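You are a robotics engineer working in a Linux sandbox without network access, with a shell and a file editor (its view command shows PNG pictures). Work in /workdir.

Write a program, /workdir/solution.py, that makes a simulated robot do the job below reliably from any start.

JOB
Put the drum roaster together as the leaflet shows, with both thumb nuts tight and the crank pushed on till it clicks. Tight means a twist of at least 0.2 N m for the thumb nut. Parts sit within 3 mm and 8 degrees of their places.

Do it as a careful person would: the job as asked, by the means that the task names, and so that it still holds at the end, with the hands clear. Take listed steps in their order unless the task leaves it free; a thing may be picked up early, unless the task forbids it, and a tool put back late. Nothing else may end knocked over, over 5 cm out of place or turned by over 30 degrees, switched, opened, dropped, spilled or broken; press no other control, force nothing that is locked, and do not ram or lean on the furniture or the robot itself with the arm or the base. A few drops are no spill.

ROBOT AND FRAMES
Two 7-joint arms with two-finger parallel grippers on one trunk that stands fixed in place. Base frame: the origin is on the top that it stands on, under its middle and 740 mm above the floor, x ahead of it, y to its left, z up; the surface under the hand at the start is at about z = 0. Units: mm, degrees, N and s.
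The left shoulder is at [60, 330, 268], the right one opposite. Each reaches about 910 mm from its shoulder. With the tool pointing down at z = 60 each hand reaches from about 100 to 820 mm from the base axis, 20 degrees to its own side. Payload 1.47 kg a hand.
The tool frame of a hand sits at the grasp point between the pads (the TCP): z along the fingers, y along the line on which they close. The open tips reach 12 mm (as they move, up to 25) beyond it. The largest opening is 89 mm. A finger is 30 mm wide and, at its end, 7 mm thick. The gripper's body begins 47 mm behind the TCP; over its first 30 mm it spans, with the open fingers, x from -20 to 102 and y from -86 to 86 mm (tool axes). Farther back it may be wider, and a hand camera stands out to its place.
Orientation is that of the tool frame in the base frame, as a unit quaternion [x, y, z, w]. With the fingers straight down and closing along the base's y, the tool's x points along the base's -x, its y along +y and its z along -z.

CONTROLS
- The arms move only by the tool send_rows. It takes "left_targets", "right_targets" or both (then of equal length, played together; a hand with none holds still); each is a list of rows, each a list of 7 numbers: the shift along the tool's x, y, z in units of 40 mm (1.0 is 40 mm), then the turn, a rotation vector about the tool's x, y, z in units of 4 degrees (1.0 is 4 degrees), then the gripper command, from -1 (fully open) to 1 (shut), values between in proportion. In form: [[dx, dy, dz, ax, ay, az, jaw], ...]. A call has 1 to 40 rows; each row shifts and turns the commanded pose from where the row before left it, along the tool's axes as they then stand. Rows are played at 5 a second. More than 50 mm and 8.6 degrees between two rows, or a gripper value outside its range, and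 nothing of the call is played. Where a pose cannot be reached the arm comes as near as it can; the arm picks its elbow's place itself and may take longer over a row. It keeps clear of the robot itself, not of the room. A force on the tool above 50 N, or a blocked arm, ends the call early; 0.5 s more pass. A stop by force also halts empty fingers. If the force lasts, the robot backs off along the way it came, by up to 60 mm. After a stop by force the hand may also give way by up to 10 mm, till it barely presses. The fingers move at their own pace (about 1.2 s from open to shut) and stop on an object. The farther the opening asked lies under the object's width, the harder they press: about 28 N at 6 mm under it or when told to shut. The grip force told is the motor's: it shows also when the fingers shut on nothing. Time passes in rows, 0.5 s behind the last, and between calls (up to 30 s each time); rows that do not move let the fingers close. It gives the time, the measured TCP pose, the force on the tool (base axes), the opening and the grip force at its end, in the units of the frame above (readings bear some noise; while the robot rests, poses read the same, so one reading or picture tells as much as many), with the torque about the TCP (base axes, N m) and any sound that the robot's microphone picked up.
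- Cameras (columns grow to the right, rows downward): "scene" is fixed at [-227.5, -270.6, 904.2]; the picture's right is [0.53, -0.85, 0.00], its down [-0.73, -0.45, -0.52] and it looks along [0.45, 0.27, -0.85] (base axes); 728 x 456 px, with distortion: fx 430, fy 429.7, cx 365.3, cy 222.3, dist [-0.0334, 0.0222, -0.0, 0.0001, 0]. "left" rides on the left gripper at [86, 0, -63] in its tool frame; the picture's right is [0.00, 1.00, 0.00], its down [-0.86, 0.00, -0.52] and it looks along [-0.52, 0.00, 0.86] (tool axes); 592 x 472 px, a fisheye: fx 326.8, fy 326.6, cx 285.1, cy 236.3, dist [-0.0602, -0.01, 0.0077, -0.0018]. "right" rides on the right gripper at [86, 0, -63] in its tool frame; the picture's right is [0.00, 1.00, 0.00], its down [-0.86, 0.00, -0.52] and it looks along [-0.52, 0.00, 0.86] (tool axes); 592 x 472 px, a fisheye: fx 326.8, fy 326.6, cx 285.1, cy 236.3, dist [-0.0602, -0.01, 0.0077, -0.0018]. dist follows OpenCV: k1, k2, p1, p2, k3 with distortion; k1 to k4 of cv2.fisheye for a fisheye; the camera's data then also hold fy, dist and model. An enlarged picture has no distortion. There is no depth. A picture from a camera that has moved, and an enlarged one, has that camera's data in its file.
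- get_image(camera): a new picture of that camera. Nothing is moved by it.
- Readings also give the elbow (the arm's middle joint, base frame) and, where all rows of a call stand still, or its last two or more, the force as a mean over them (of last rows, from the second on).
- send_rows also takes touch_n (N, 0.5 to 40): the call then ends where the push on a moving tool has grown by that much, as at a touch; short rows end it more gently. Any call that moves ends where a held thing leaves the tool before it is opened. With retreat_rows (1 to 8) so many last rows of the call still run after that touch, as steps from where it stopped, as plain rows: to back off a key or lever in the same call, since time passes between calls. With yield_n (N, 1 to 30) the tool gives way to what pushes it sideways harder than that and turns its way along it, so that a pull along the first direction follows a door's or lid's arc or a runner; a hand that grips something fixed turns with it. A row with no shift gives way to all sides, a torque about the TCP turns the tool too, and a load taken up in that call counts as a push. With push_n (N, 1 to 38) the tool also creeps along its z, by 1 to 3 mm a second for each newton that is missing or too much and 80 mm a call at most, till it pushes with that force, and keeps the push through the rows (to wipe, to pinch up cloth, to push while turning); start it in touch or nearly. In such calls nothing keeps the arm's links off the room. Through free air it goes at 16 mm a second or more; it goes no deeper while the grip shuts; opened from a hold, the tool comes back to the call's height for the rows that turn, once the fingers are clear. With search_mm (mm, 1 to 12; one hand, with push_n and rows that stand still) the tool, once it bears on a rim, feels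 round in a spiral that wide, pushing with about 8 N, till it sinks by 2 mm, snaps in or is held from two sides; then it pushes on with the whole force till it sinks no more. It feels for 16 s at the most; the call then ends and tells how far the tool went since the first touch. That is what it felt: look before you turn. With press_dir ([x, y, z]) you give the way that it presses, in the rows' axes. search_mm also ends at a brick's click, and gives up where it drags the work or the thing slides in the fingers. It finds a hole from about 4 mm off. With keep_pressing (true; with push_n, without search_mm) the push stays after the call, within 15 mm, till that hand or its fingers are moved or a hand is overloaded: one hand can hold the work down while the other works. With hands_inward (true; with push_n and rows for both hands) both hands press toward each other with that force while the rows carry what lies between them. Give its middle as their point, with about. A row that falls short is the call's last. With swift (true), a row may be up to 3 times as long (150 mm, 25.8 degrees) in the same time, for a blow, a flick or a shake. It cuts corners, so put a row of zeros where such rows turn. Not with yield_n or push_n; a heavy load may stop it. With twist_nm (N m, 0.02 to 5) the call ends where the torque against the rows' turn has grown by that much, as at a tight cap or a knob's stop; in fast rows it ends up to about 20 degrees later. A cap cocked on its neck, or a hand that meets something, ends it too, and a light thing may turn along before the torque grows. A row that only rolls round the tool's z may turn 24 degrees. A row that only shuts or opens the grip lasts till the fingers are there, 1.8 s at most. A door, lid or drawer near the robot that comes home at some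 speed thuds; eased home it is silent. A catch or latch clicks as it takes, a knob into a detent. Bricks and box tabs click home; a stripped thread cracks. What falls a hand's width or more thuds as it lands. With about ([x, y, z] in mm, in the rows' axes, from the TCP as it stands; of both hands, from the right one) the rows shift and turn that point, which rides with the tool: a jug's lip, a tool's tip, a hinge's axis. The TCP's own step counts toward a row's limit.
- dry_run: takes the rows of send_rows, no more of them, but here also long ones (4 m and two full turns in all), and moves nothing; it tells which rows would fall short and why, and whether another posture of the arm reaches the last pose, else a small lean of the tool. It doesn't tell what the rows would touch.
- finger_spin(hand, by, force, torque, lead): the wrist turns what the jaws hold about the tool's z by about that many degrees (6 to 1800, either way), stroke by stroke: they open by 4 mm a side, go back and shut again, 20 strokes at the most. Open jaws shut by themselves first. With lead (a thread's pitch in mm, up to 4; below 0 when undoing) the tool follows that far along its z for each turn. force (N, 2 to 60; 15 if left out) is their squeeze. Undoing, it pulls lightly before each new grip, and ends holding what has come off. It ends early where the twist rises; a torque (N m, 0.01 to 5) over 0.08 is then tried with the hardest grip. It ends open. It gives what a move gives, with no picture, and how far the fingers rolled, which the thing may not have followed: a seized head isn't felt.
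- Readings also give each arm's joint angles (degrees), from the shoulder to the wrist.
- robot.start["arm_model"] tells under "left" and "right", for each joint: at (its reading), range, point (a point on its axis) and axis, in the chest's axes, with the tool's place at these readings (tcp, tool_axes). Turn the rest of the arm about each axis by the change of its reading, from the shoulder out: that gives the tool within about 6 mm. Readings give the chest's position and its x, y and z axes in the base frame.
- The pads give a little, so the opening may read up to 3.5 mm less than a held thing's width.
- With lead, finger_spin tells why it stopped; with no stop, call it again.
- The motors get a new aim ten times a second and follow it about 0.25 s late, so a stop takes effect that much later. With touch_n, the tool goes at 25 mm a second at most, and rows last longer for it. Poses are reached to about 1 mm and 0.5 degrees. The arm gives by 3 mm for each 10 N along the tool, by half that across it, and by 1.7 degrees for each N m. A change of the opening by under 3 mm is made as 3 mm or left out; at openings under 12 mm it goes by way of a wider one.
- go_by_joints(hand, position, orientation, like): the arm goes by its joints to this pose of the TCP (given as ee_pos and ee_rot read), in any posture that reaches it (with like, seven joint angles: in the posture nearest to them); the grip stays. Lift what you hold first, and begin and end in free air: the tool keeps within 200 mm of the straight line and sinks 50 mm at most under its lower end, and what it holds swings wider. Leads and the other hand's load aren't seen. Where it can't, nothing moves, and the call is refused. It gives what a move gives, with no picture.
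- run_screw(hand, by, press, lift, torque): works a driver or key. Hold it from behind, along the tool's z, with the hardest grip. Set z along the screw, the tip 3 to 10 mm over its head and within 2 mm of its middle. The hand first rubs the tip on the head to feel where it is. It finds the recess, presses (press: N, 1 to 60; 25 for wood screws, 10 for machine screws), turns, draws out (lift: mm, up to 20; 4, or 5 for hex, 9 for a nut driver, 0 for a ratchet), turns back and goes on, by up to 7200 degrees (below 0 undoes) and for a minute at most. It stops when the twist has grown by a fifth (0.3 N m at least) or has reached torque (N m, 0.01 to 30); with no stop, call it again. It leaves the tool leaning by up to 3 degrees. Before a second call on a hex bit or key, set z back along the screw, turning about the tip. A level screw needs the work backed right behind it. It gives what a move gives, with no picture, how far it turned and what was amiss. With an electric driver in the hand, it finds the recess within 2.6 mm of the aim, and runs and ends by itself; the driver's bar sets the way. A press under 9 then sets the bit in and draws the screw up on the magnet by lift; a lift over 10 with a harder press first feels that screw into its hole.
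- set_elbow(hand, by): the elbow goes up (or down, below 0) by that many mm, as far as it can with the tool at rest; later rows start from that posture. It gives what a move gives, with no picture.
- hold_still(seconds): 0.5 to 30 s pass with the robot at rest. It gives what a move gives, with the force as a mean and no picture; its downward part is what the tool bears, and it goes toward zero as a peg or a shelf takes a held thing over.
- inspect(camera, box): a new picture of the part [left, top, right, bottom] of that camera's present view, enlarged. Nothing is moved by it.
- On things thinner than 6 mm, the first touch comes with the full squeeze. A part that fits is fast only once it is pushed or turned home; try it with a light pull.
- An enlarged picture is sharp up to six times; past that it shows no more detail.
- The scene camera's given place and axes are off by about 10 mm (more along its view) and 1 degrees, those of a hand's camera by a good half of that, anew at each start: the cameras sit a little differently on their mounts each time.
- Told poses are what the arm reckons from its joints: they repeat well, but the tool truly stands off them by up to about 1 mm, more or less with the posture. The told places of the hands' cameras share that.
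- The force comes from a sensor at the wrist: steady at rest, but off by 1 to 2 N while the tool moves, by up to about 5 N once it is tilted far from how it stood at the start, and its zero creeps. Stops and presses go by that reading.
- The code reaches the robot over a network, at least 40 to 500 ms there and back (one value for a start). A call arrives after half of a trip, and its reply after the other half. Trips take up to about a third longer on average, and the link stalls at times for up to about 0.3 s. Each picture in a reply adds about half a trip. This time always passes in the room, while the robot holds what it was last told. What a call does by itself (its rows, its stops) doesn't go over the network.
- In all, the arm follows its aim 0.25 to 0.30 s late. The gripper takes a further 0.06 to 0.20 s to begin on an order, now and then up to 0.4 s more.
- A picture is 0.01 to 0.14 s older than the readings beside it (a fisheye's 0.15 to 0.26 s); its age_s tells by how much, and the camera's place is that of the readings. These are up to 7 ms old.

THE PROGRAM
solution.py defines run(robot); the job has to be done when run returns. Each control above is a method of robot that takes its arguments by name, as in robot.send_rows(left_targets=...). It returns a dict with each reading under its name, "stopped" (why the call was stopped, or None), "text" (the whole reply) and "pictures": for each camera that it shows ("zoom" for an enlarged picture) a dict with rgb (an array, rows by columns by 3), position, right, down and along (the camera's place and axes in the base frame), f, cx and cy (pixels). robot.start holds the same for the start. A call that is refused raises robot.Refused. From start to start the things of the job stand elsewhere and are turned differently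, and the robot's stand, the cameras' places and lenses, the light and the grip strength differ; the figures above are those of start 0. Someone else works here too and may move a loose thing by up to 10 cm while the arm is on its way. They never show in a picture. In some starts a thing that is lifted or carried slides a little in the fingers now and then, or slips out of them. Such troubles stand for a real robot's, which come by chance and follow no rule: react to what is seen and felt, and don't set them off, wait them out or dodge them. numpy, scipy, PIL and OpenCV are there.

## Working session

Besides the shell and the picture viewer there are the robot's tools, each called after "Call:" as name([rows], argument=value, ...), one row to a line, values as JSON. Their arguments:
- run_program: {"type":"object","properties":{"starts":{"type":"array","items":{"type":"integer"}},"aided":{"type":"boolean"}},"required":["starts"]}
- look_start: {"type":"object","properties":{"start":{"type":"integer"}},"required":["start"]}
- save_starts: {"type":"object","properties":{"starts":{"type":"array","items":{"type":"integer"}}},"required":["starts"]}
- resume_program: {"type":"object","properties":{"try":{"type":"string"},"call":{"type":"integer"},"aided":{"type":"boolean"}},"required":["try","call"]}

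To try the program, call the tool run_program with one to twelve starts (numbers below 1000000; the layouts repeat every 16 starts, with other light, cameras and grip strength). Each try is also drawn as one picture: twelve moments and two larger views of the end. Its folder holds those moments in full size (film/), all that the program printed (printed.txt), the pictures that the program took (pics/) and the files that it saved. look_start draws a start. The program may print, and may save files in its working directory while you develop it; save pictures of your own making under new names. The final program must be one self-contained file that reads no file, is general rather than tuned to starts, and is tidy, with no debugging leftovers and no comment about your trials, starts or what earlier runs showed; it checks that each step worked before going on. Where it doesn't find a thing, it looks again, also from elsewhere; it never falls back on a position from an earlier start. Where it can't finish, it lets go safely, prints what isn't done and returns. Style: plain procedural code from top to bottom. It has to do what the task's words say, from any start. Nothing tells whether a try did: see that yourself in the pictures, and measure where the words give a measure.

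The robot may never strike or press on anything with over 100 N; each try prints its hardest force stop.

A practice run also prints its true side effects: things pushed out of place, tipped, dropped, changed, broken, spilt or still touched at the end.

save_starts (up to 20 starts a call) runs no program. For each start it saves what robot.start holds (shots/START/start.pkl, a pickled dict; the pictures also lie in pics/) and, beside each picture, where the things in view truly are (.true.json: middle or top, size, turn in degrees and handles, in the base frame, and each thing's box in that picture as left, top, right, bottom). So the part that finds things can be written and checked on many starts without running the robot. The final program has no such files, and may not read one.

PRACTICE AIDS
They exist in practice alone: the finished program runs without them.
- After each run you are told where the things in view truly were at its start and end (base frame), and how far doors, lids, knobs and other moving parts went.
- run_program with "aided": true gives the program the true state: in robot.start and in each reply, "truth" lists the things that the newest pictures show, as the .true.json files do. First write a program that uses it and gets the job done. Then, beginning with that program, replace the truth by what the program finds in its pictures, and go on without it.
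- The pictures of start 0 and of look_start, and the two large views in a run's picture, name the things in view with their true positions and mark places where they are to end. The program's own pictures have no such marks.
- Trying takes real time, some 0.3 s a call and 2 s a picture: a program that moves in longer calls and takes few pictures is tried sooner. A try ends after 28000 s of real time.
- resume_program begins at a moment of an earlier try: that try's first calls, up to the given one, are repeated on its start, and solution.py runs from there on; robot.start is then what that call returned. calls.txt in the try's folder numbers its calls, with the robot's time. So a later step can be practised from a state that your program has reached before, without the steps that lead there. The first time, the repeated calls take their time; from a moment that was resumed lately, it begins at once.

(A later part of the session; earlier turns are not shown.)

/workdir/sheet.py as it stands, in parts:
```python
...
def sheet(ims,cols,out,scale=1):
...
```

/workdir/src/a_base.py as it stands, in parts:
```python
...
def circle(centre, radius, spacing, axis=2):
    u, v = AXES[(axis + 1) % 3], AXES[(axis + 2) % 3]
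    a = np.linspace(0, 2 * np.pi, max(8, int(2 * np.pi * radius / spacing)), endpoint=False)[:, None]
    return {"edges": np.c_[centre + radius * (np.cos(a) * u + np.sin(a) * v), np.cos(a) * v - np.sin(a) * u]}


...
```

View /workdir/start0/pics/000_scene.png

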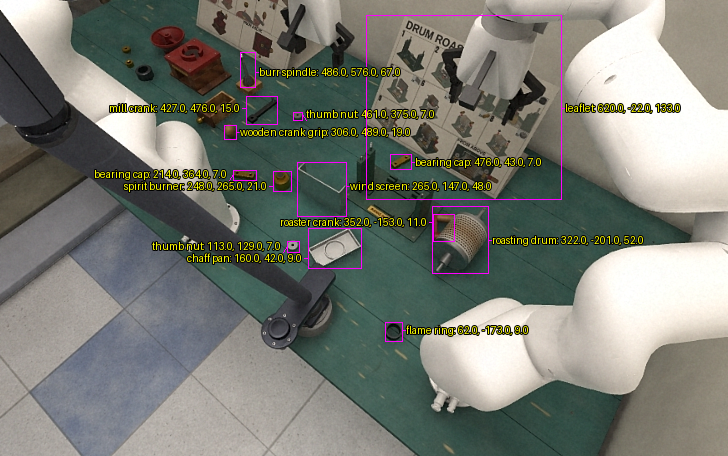

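```bash
cd /workdir; ls shots/0 shots/0/pics; python -c "
import json
t=json.load(open('shots/0/pics/000_scene.true.json'))
print(json.dumps(t)[:3000])
"; cat runs/005_start12/printed.txt | tail -30; ls runs/005_start12; ls v | head -50
```

```text
shots/0:
pics
start.pkl

shots/0/pics:
000_left.json
000_left.png
000_left.true.json
000_right.json
000_right.png
000_right.true.json
000_scene.json
000_scene.png
000_scene.true.json
{"time_s": 0.0, "things": [{"name": "chaff pan", "centre": [160.0, 42.0, 9.0], "size": [110.0, 58.0, 18.0], "yaw": 153.0, "tilt": 0, "foot_top_z": [0.0, 18.0], "box": [308, 228, 361, 268]}, {"name": "spirit burner", "centre": [248.0, 265.0, 21.0], "size": [42.0, 42.0, 42.0], "yaw": 89.0, "tilt": 0, "foot_top_z": [0.0, 42.0], "box": [273, 171, 291, 191]}, {"name": "flame ring", "centre": [62.0, -173.0, 9.0], "size": [34.0, 34.0, 18.0], "yaw": 135.0, "tilt": 0, "foot_top_z": [0.0, 18.0], "box": [385, 322, 402, 341]}, {"name": "wind screen", "centre": [265.0, 147.0, 48.0], "size": [124.0, 26.0, 95.0], "yaw": 87.0, "tilt": 0, "foot_top_z": [0.0, 95.0], "box": [297, 162, 346, 216]}, {"name": "roasting drum", "centre": [322.0, -201.0, 52.0], "size": [90.0, 90.0, 217.0], "yaw": -96.0, "tilt": 90, "foot_top_z": [7.0, 97.0], "box": [432, 206, 488, 273]}, {"name": "bearing cap", "centre": [476.0, 43.0, 7.0], "size": [16.0, 54.0, 14.0], "yaw": 68.0, "tilt": 0, "foot_top_z": [0.0, 14.0], "box": [390, 154, 411, 169]}, {"name": "bearing cap", "centre": [214.0, 364.0, 7.0], "size": [16.0, 54.0, 14.0], "yaw": 22.0, "tilt": 0, "foot_top_z": [0.0, 14.0], "box": [233, 170, 256, 180]}, {"name": "thumb nut", "centre": [461.0, 375.0, 7.0], "size": [24.0, 24.0, 14.0], "yaw": -46.0, "tilt": 0, "foot_top_z": [0.0, 14.0], "box": [293, 112, 302, 120]}, {"name": "thumb nut",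 "centre": [113.0, 129.0, 7.0], "size": [24.0, 24.0, 14.0], "yaw": 17.0, "tilt": 0, "foot_top_z": [0.0, 14.0], "box": [287, 241, 299, 252]}, {"name": "roaster crank", "centre": [352.0, -153.0, 11.0], "size": [76.0, 22.0, 59.0], "yaw": 27.0, "tilt": 91, "foot_top_z": [-1.0, 23.0], "box": [433, 214, 454, 241]}, {"name": "drum rest", "centre": [313.0, -200.0, 6.0], "size": [64.0, 80.0, 12.0], "yaw": -96.0, "tilt": 0, "foot_top_z": [0.0, 12.0]}, {"name": "mill crank", "centre": [427.0, 476.0, 15.0], "size": [106.0, 22.0, 29.0], "yaw": -6.0, "tilt": 0, "foot_top_z": [0.0, 29.0], "box": [246, 96, 277, 124]}, {"name": "wooden crank grip", "centre": [306.0, 489.0, 19.0], "size": [30.0, 30.0, 38.0], "yaw": -96.0, "tilt": 0, "foot_top_z": [0.0, 38.0], "box": [224, 125, 236, 139]}, {"name": "leaflet", "centre": [620.0, -22.0, 133.0], "size": [420.0, 193.0, 265.0], "yaw": -96.0, "tilt": 0, "foot_top_z": [0.0, 265.0], "box": [366, 15, 561, 199]}, {"name": "burr spindle", "centre": [486.0, 576.0, 67.0], "size": [36.0, 36.0, 118.0], "yaw": -96.0, "tilt": 0, "foot_top_z": [8.0, 126.0], "box": [240, 52, 255, 87]}]}
right goj [ 496. -234.  169.] [496.5, -234.2, 168.8] [  12.   -0.    0.  127.    0.   53. -166.] [14.9, -0.3, -2.6, 127.5, 0.1, 52.7, -165.9] 35.3 None
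right to [ 496.4 -234.5   69. ] at [ 497.1 -235.5   68.2] rot err 0.11 F [-0.1, 0.1, 0.1] w 39.9 J [14.2, 10.8, -2.1, 133.1, 0.8, 36.0, -166.5]
F0 [0.0, 0.0, 0.1] [0.0, 0.0, 0.0]
F1 [0.0, 0.1, 0.1] [0.0, 0.0, 0.0] 9.9 27.5
right to [ 496.4 -234.5   94. ] at [ 495.5 -234.    94. ] rot err 0.11 F [-1.1, 0.3, -2.5] w 9.9 J [14.3, 7.2, -1.9, 132.6, 0.5, 40.0, -166.1]
F2 [-0.6, 0.2, -2.1] [-0.05, -0.11, 0.01] 9.9
[([397.0, -231.0, 61.0], 79)]
[([397.0, -231.0, 61.0], 79)]
right to [ 496.4 -234.5   69. ] at [ 496.8 -234.8   69.6] rot err 0.26 F [1.5, -0.1, -0.1] w 9.9 J [14.0, 10.6, -1.7, 133.0, 0.8, 36.4, -166.4]
right to [ 496.4 -234.5  169. ] at [ 495.7 -234.2  168.9] rot err 0.00 F [-0.3, 0.0, -0.6] w 39.9 J [13.6, -0.4, -1.2, 127.7, 0.1, 52.7, -165.8]
right goj [ 481. -234.  169.] [481.8, -233.9, 169.2] [  13.   -3.    0.  130.    0.   52. -165.] [13.8, -2.9, -1.0, 130.5, 0.1, 52.3, -165.3] 64.7 None
right to [ 481.4 -233.9   69. ] at [ 481.9 -234.    68.5] rot err 0.11 F [0.0, 0.1, 0.1] w 40.3 J [13.4, 8.5, -0.7, 136.1, 0.4, 35.4, -165.6]
F0 [0.0, 0.0, 0.2] [-0.01, 0.01, 0.0]
F1 [-0.1, 0.2, 0.2] [-0.01, -0.01, -0.01] 9.9 28.2
right to [ 481.4 -233.9   94. ] at [ 481.3 -234.3   94.4] rot err 0.16 F [-0.3, -0.5, -3.9] w 9.9 J [13.3, 5.0, -0.5, 135.3, 0.3, 39.7, -165.6]
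F2 [-0.1, -0.5, -3.6] [0.05, -0.33, 0.0] 9.9
[([398.0, -231.0, 61.0], 79)]
[([398.0, -231.0, 61.0], 79)]
right to [ 481.4 -233.9   69. ] at [ 481.3 -234.1   70.5] rot err 0.82 F [1.9, 0.2, 1.7] w 9.9 J [13.1, 8.6, -0.4, 135.4, 0.5, 36.9, -165.7]
right to [ 481.4 -233.9  169. ] at [ 478.5 -234.5  167.4] rot err 0.80 F [0.0, 0.2, 0.3] w 40.3 J [12.9, -3.3, -0.1, 131.2, 0.1, 52.2, -165.2]
right goj [ 457. -233.  169.] [457.2, -233.4, 168.8] [  14.   -7.    0.  135.    0.   52. -164.] [13.3, -7.2, 0.3, 135.2, 0.1, 52.1, -164.5] 93.6 None
right to [ 457.5 -233.1   69. ] at [ 457.6 -233.3   68.7] rot err 0.00 F [0.0, 0.5, 0.1] w 40.3 J [13.2, 4.8, 0.5, 141.0, 0.1, 34.3, -164.4]
F0 [-0.1, 0.4, 0.2] [-0.07, -0.01, 0.0]
F1 [-0.1, 0.4, 0.2] [-0.06, 0.0, -0.01] 22.1 28.2
right to [ 457.5 -233.1   94. ] at [ 457.8 -233.1   94.6] rot err 0.28 F [-0.1, 0.3, -4.3] w 22.1 J [13.1, 1.3, 0.6, 139.8, 0.2, 39.1, -164.5]
F2 [0.0, 0.4, -4.1] [-0.08, -0.28, -0.01] 22.1
[([396.0, -231.0, 77.0], 90)]
[([396.0, -231.0, 77.0], 90)]
right to [ 457.5 -233.1   69. ] at [ 457.8 -233.5   69.1] rot err 0.11 F [-0.2, 0.4, -3.2] w 22.1 J [13.0, 4.9, 0.6, 140.7, 0.2, 34.7, -164.5]
right to [ 457.5 -233.1  169. ] at [ 457.3 -232.4  169.2] rot err 0.11 F [0.1, 0.2, 0.2] w 39.9 J [12.9, -7.3, 0.9, 135.3, 0.3, 51.9, -164.5]
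calls.txt
film
film.png
pics
pics.pkl
printed.txt
solution.py
a.png
b.png
scene0.png
scene1.png
scene2.png
scene3.png
x.pkl
```

```bash
cd /workdir; python -c "
import pickle
s=pickle.load(open('shots/0/start.pkl','rb'))
print(s.keys())
print(s['arm_model'])
for k,v in s['pictures'].items(): print(k,{a:(b if a!='rgb' else b.shape) for a,b in v.items()})
"; cat ex.py | head -80
```

```text
dict_keys(['stopped', 'text', 'time', 'left_ee_pos', 'left_ee_rot', 'left_wrist_force', 'left_torque', 'left_grip_width', 'left_grip_force', 'left_joint angles', 'left_elbow', 'right_ee_pos', 'right_ee_rot', 'right_wrist_force', 'right_torque', 'right_grip_width', 'right_grip_force', 'right_joint angles', 'right_elbow', 'chest position', 'chest axes', 'pictures', 'arm_model'])
{'left': {'at': [45.97, -26.99, -23.76, 125.88, -10.71, 79.33, -153.51], 'range': [[-175.0, 175.0], [-116.0, 118.0], [-175.0, 175.0], [-3.0, 181.0], [-175.0, 175.0], [-95.0, 178.0], [-175.0, 175.0]], 'point': [[60.0, 330.0, 0.0], [60.0, 330.0, 0.0], [-32.4, 425.6, 261.1], [12.6, 409.5, 282.9], [332.7, 265.6, 294.1], [332.7, 265.6, 294.1], [400.6, 231.6, 197.1]], 'axis': [[0.0, 0.0, -1.0], [0.719, 0.695, 0.0], [0.3154, -0.3263, -0.8911], [0.4085, 0.8943, -0.1829], [-0.8789, 0.4394, 0.1857], [0.4471, 0.8945, -0.0003], [0.0006, 0.0, 1.0]], 'slides': [False, False, False, False, False, False, False], 'tcp': [400.5, 231.6, 47.3], 'tool_axes': [[-1.0, 0.0012, 0.0006], [0.0012, 1.0, 0.0], [-0.0006, 0.0, -1.0]]}, 'right': {'at': [58.35, -23.28, -20.02, 111.68, -7.75, 90.29, -140.01], 'range': [[-175.0, 175.0], [-116.0, 118.0], [-175.0, 175.0], [-3.0, 181.0], [-175.0, 175.0], [-95.0, 178.0], [-175.0, 175.0]], 'point': [[60.0, -330.0, 0.0], [60.0, -330.0, 0.0], [-0.8, -428.6, 269.2], [38.3, -399.4, 288.7], [307.8, -188.5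, 367.4], [307.8, -188.5, 367.4], [366.2, -139.8, 270.5]], 'axis': [[0.0, 0.0, 1.0], [-0.8513, 0.5247, 0.0], [-0.2074, -0.3365, 0.9186], [-0.6348, 0.7607, 0.1353], [0.7682, 0.6401, 0.0057], [-0.6401, 0.7683, 0.0004], [0.0003, 0.0008, -1.0]], 'slides': [False, False, False, False, False, False, False], 'tcp': [366.3, -139.7, 120.7], 'tool_axes': [[-1.0, 0.0033, -0.0002], [0.0033, 1.0, 0.0008], [0.0003, 0.0008, -1.0]]}}
scene {'position': array([-227.5, -270.6,  904.2]), 'right': array([ 0.5253, -0.8509,  0.    ]), 'down': array([-0.7253, -0.4477, -0.523 ]), 'along': array([ 0.445 ,  0.2747, -0.8523]), 'f': 430.0, 'cx': 365.3, 'cy': 222.3, 'fy': 429.7, 'dist': array([-0.0334,  0.0222, -0.    ,  0.0001,  0.    ]), 'model': 'radial', 'age_s': 0.082, 'rgb': (456, 728, 3)}
right {'position': array([ 281.2, -140.8,  450.6]), 'right': array([3.2e-03, 1.0e+00, 5.0e-04]), 'down': array([ 0.8561, -0.003 ,  0.5169]), 'along': array([ 0.5169, -0.0013, -0.8561]), 'f': 326.8, 'cx': 285.1, 'cy': 236.3, 'fy': 326.6, 'dist': array([-0.0602, -0.01  ,  0.0077, -0.0018]), 'model': 'fisheye', 'age_s': 0.209, 'rgb': (472, 592, 3)}
left {'position': array([313.7, 231.8, 378. ]), 'right': array([ 1.3e-03,  1.0e+00, -5.0e-04]), 'down': array([ 8.564e-01, -7.000e-04,  5.162e-01]), 'along': array([ 0.5162, -0.001 , -0.8564]), 'f': 326.8, 'cx': 285.1, 'cy': 236.3, 'fy': 326.6, 'dist': array([-0.0602, -0.01  ,  0.0077, -0.0018]), 'model': 'fisheye', 'age_s': 0.19, 'rgb': (472, 592, 3)}
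def run(robot):
    note(robot.start); S['model']=robot.start['arm_model']
    C=np.array([350,180,270.])
    goj(robot,'left',[350,180,220],down(90))
    for yaw in (90,180):
        goj(robot,'left',[350,180,220],down(yaw))
        p,R=aim(C,90,50,380); goj(robot,'right',p,R); still(robot,'right')
        for w in (89,45,20) if yaw==90 else (45,):
            still(robot,'left',7,w)
            z=zoom(robot,'right',C+[0,0,20],125,'hand'); z['other']=pose('left'); z['ow']=w
            z=zoom(robot,'right',C-[0,0,50],60,'hand'); z['other']=pose('left'); z['ow']=w
    goj(robot,'left',[300,330,300],down(90))
    h='right'
    T=[t for t in robot.start['truth'] if t['name']=='roasting drum'][0]
    yaw=T['yaw']+90; a=np.array([np.cos(np.radians(yaw)),np.sin(np.radians(yaw)),0]); O=np.array(T['centre'])-10.5*a
    goj(robot,h,[400,-230,250],down(-90))
    for s,yw in ((110,yaw),(95,yaw),(71,yaw)):
        G=O+a*s+[0,0,17]
        goj(robot,h,G+[0,0,100],down(yw)); still(robot,h,4,40)
        move(robot,h,G,step=15); r=still(robot,h,3); print('F0',r[h+'_wrist_force'],r[h+'_torque'])
        r=still(robot,h,7,0); print('F1',r[h+'_wrist_force'],r[h+'_torque'],r[h+'_grip_width'],r[h+'_grip_force'])
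        snap(robot,h,'grip')
        move(robot,h,G+[0,0,25],step=4); r=note(robot.hold_still(seconds=1)); print('F2',r[h+'_wrist_force'],r[h+'_torque'],r[h+'_grip_width'])
        r=robot.get_image(camera='scene'); print([ (t['centre'],t['tilt']) for t in r['truth'] if t['name']=='roasting drum'])
        robot.hold_still(seconds=10)
        r=robot.get_image(camera='scene'); print([ (t['centre'],t['tilt']) for t in r['truth'] if t['name']=='roasting drum'])
        snap(robot,h,'grip')
        move(robot,h,G,step=4); still(robot,h,4,40); move(robot,h,G+[0,0,100])
    dump()
```

```bash
cd /workdir; cat > lay.py <<'E'
import json,glob,numpy as np,cv2
def truth(s):
    out=[]
    for f in glob.glob(f'shots/{s}/pics/*.true.json'):
        for t in json.load(open(f))['things']:
            if not any(o['name']==t['name'] and np.allclose(o['centre'],t['centre'],atol=2) for o in out): out.append(t)
    return out
if __name__=='__main__':
    from sheet import sheet
    ims=[]
    for s in range(16):
        im=np.full((400,640,3),255,np.uint8); P=lambda x,y:(int(320-y*.5),int(350-x*.5))
        for y in (-330,330): cv2.circle(im,P(60,y),32,(150,150,150),-1); cv2.circle(im,P(60,y),100,(200,200,200),1)
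        cv2.circle(im,P(0,0),22,(0,0,0),-1)
        T=truth(s)
        for t in T:
            sz=t['size']; w,h=sz[:2]; yaw=t['yaw']
            if t['name']=='roasting drum': w,h=217,90; yaw=yaw
            if t['name']=='roaster crank': w,h=76,59
            c=np.cos(np.radians(yaw));sn=np.sin(np.radians(yaw))
            pts=np.array([P(t['centre'][0]+c*a-sn*b,t['centre'][1]+sn*a+c*b) for a,b in ((w/2,h/2),(w/2,-h/2),(-w/2,-h/2),(-w/2,h/2))])
            cv2.polylines(im,[pts],True,(200,0,0)); cv2.putText(im,t['name'].split()[-1][:6],P(*t['centre'][:2]),0,.35,(0,0,200))
        cv2.putText(im,str(s),(5,20),0,.7,(0,0,0)); ims.append(im)
        print(s,len(T),sorted(set(t['name'] for t in T)) if s==0 else '', [ (t['name'],t['centre'],t['yaw']) for t in T if 'stand' in t['name']])
    sheet(ims[:8],2,'v/a.png'); sheet(ims[8:],2,'v/b.png')
E
python lay.py
```

```text
0 15 ['bearing cap', 'burr spindle', 'chaff pan', 'drum rest', 'flame ring', 'leaflet', 'mill crank', 'roaster crank', 'roasting drum', 'spirit burner', 'thumb nut', 'wind screen', 'wooden crank grip'] []
1 12  []
2 12  []
3 12  []
4 12  []
5 12  []
6 12  []
7 12  []
8 12  []
9 13  []
10 12  []
11 12  []
12 16  []
13 14  []
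14 12  []
15 12  []
```

View /workdir/v/a.png

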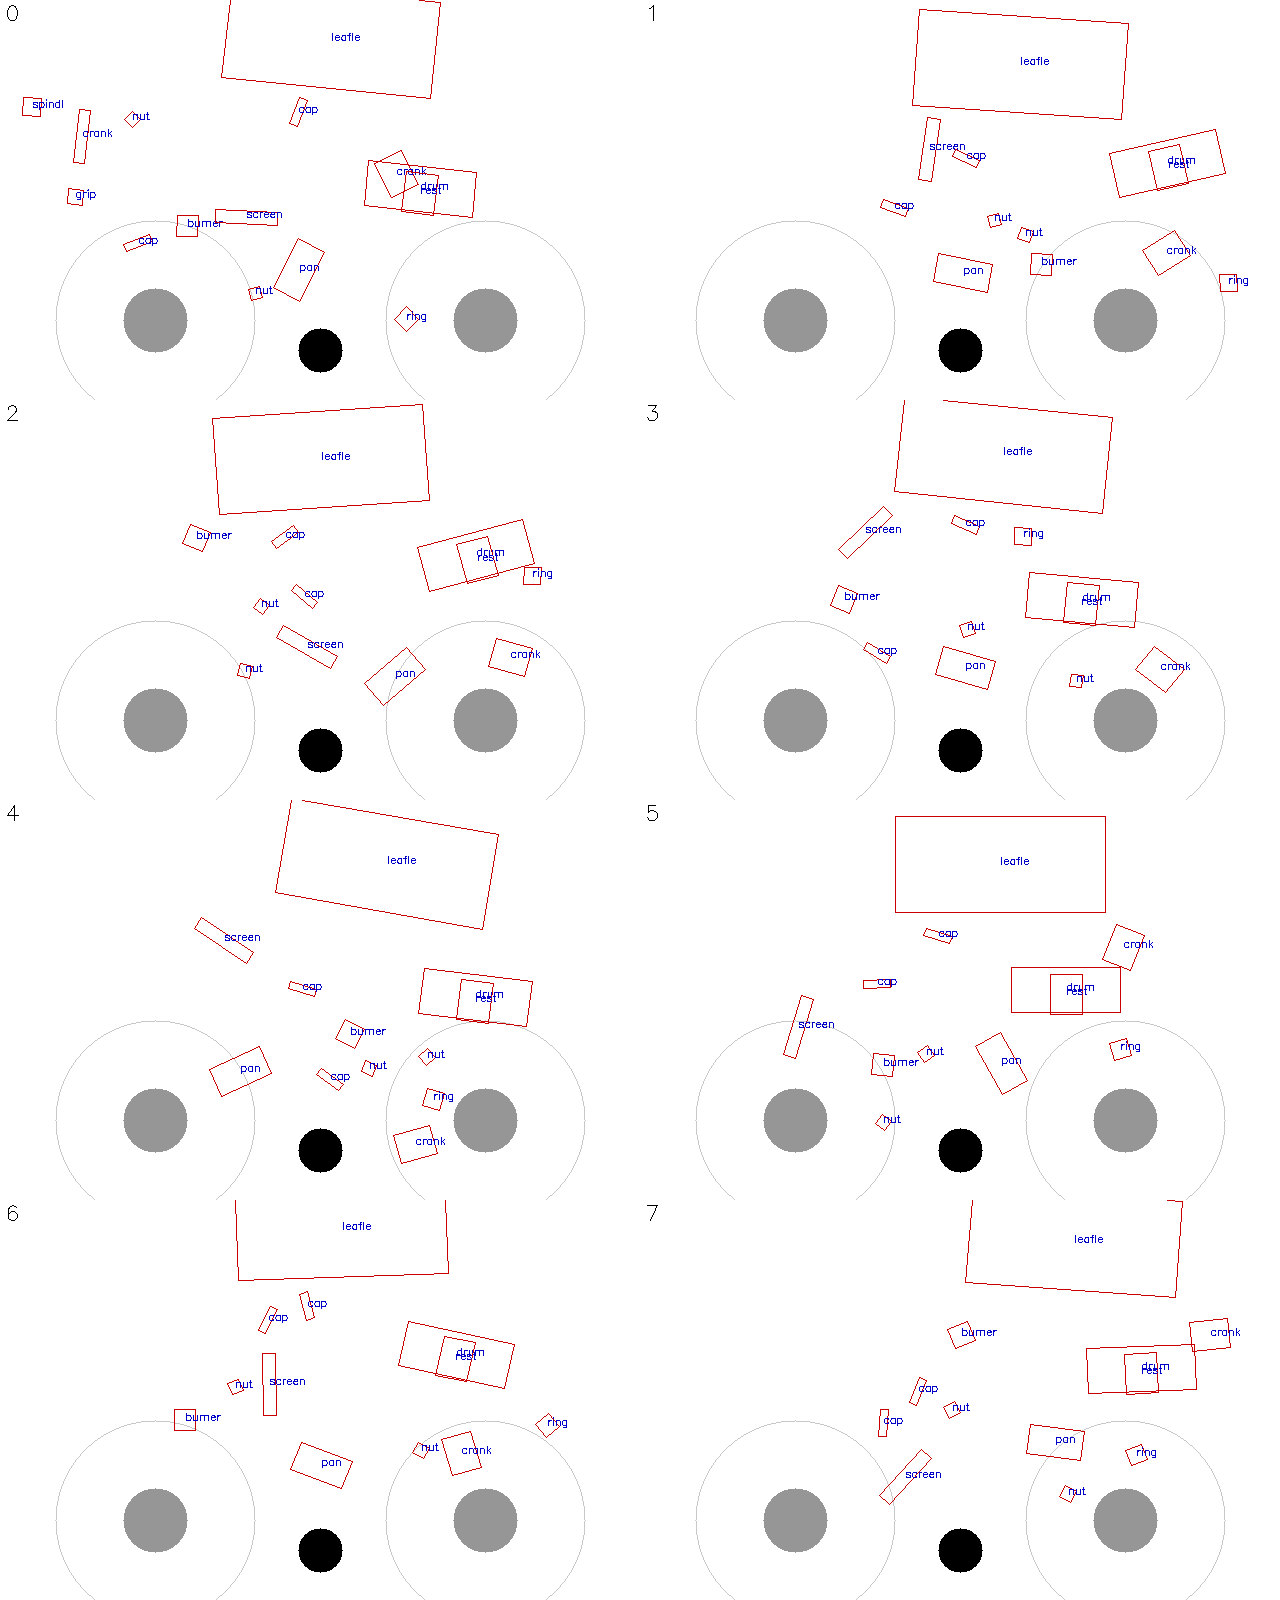

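View /workdir/v/b.png

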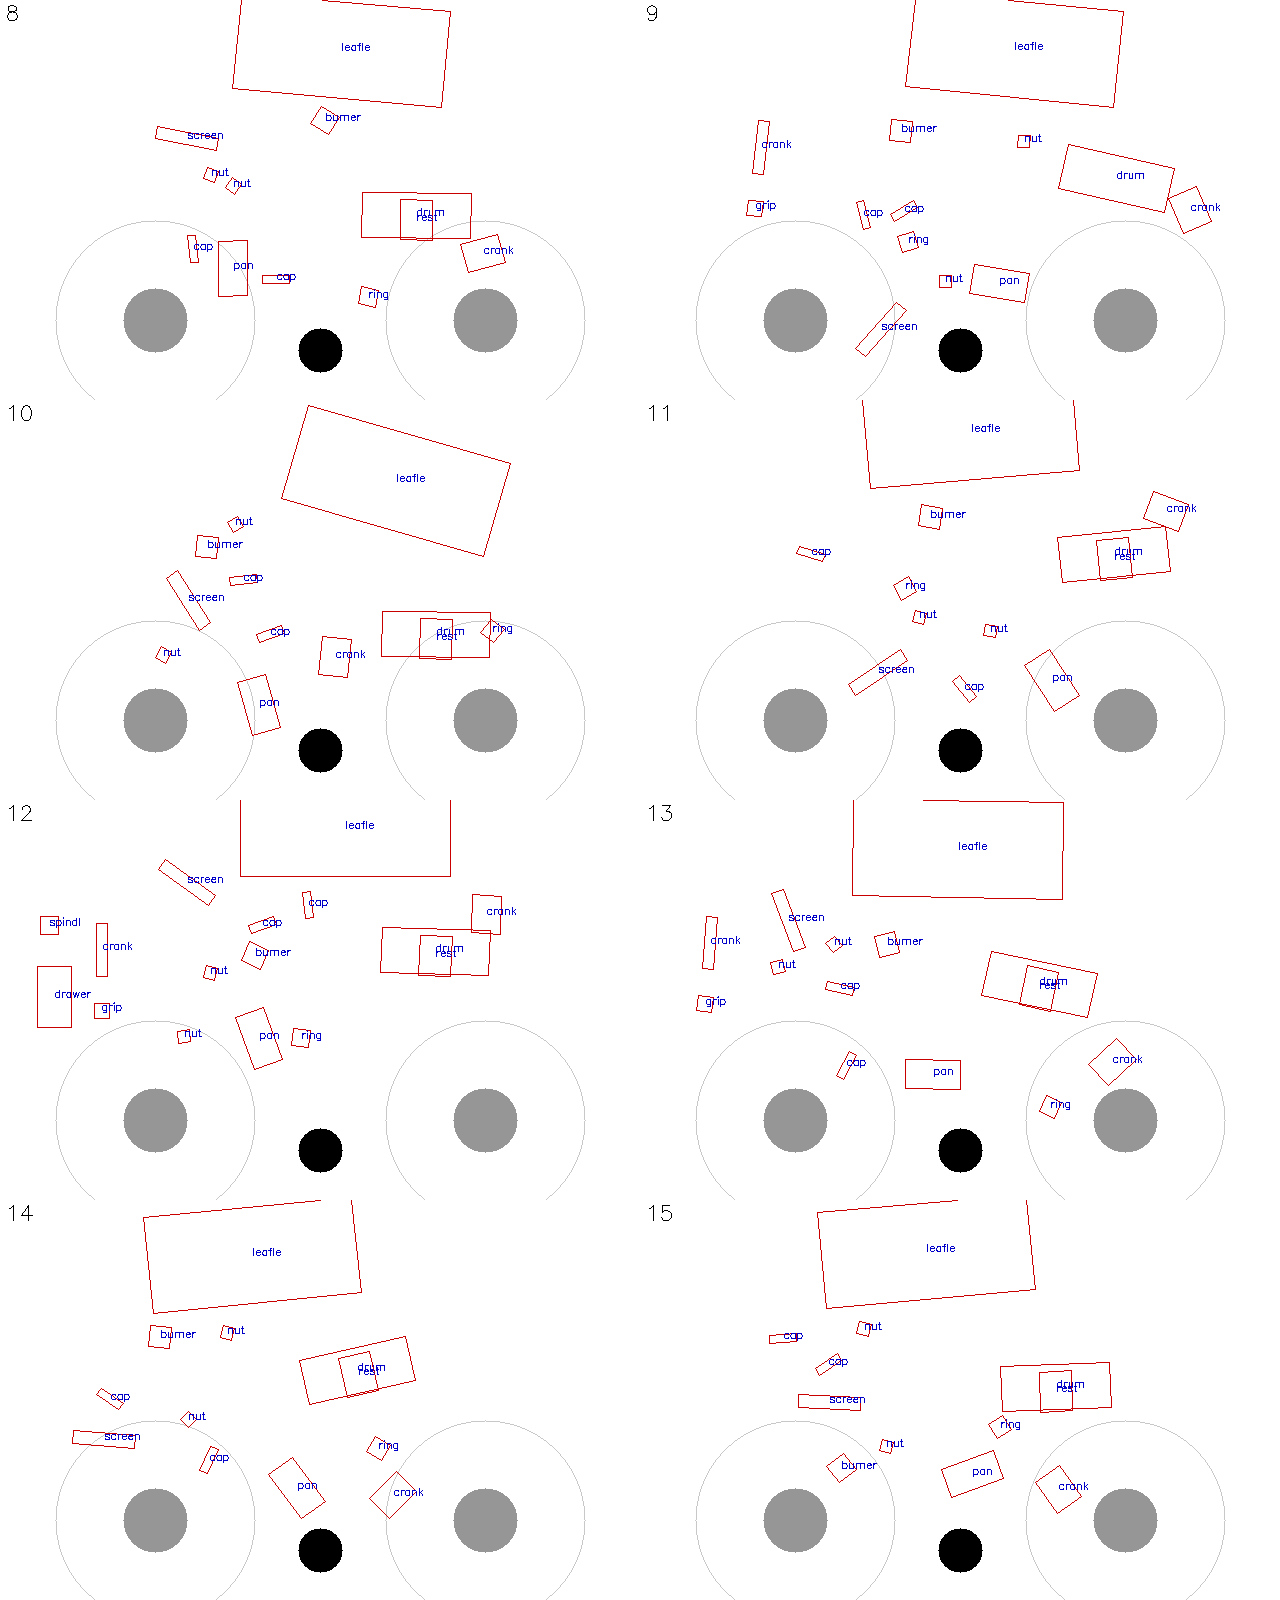

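```bash
cd /workdir; cat > t2.py <<'E'
import pickle
from sheet import sheet
ims=[]
for s in (1,5,7,10,12,14):
    r=pickle.load(open(f'shots/{s}/start.pkl','rb'))
    ims+=[r['pictures'][h]['rgb'] for h in ('left','right')]
sheet(ims,4,'v/a.png',0.75)
for s in range(16):
    r=pickle.load(open(f'shots/{s}/start.pkl','rb')); print(s,r['left_ee_pos'],r['right_ee_pos'],r['left_ee_rot'],r['chest position'])
E
python t2.py; cat sheet.py
```

```text
0 [400.5, 231.6, 315.3] [366.2, -139.9, 388.6] [0.001, 1.0, 0.0, 0.0] [-0.1, 0.0, 267.9]
1 [461.5, -24.1, 346.5] [360.7, -529.5, 363.7] [0.001, 1.0, 0.0, 0.0] [-0.1, 0.1, 268.0]
2 [462.7, -9.3, 357.4] [409.6, -400.6, 321.9] [0.0, 1.0, 0.0, 0.001] [0.1, 0.0, 268.2]
3 [379.6, 96.6, 394.1] [409.7, -215.6, 309.9] [0.0, 1.0, 0.0, 0.0] [0.0, 0.1, 267.8]
4 [319.1, 30.9, 366.2] [343.7, -310.1, 350.6] [-0.001, 1.0, 0.0, 0.0] [0.0, -0.0, 267.9]
5 [382.4, 84.0, 375.7] [415.8, -281.7, 344.7] [0.001, 1.0, 0.0, 0.001] [0.1, 0.0, 268.0]
6 [391.1, -26.8, 414.0] [395.4, -413.0, 363.4] [-0.001, 1.0, 0.0, 0.001] [-0.1, -0.1, 268.0]
7 [385.2, -71.1, 319.5] [344.2, -525.8, 338.2] [-0.001, 1.0, 0.0, 0.0] [0.0, -0.1, 267.9]
8 [330.2, 211.1, 391.8] [317.2, -45.2, 402.6] [-0.001, 1.0, 0.003, 0.001] [0.2, -0.1, 268.0]
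9 [362.0, 147.7, 357.0] [349.8, -175.7, 402.7] [0.002, 1.0, 0.0, 0.0] [0.1, 0.1, 267.9]
10 [373.1, 118.8, 406.3] [358.4, -158.5, 340.7] [0.0, 1.0, 0.0, 0.0] [0.0, -0.2, 268.0]
11 [380.1, 95.0, 378.7] [421.0, -297.7, 349.8] [0.0, 1.0, -0.002, 0.0] [-0.0, -0.1, 268.0]
12 [373.3, 273.3, 320.0] [385.4, -70.7, 366.1] [0.001, 1.0, 0.0, 0.0] [-0.1, -0.1, 268.0]
13 [395.8, 239.0, 340.0] [377.9, -102.7, 331.3] [-0.001, 1.0, 0.0, 0.0] [0.0, -0.2, 268.1]
14 [326.9, 215.6, 360.0] [460.6, -45.7, 348.4] [0.0, 1.0, 0.0, 0.0] [-0.0, 0.0, 268.0]
15 [418.0, 198.0, 316.7] [371.0, -125.4, 376.7] [0.003, 1.0, 0.0, 0.001] [-0.1, -0.0, 268.0]
import sys,pickle,numpy as np
from PIL import Image
def sheet(ims,cols,out,scale=1):
    ims=[Image.fromarray(i) if isinstance(i,np.ndarray) else i for i in ims]
    w=max(i.width for i in ims);h=max(i.height for i in ims)
    rows=(len(ims)+cols-1)//cols
    S=Image.new('RGB',(w*cols,h*rows))
    for k,i in enumerate(ims): S.paste(i,((k%cols)*w,(k//cols)*h))
    if scale!=1: S=S.resize((int(S.width*scale),int(S.height*scale)),Image.LANCZOS)
    S.save(out)
```

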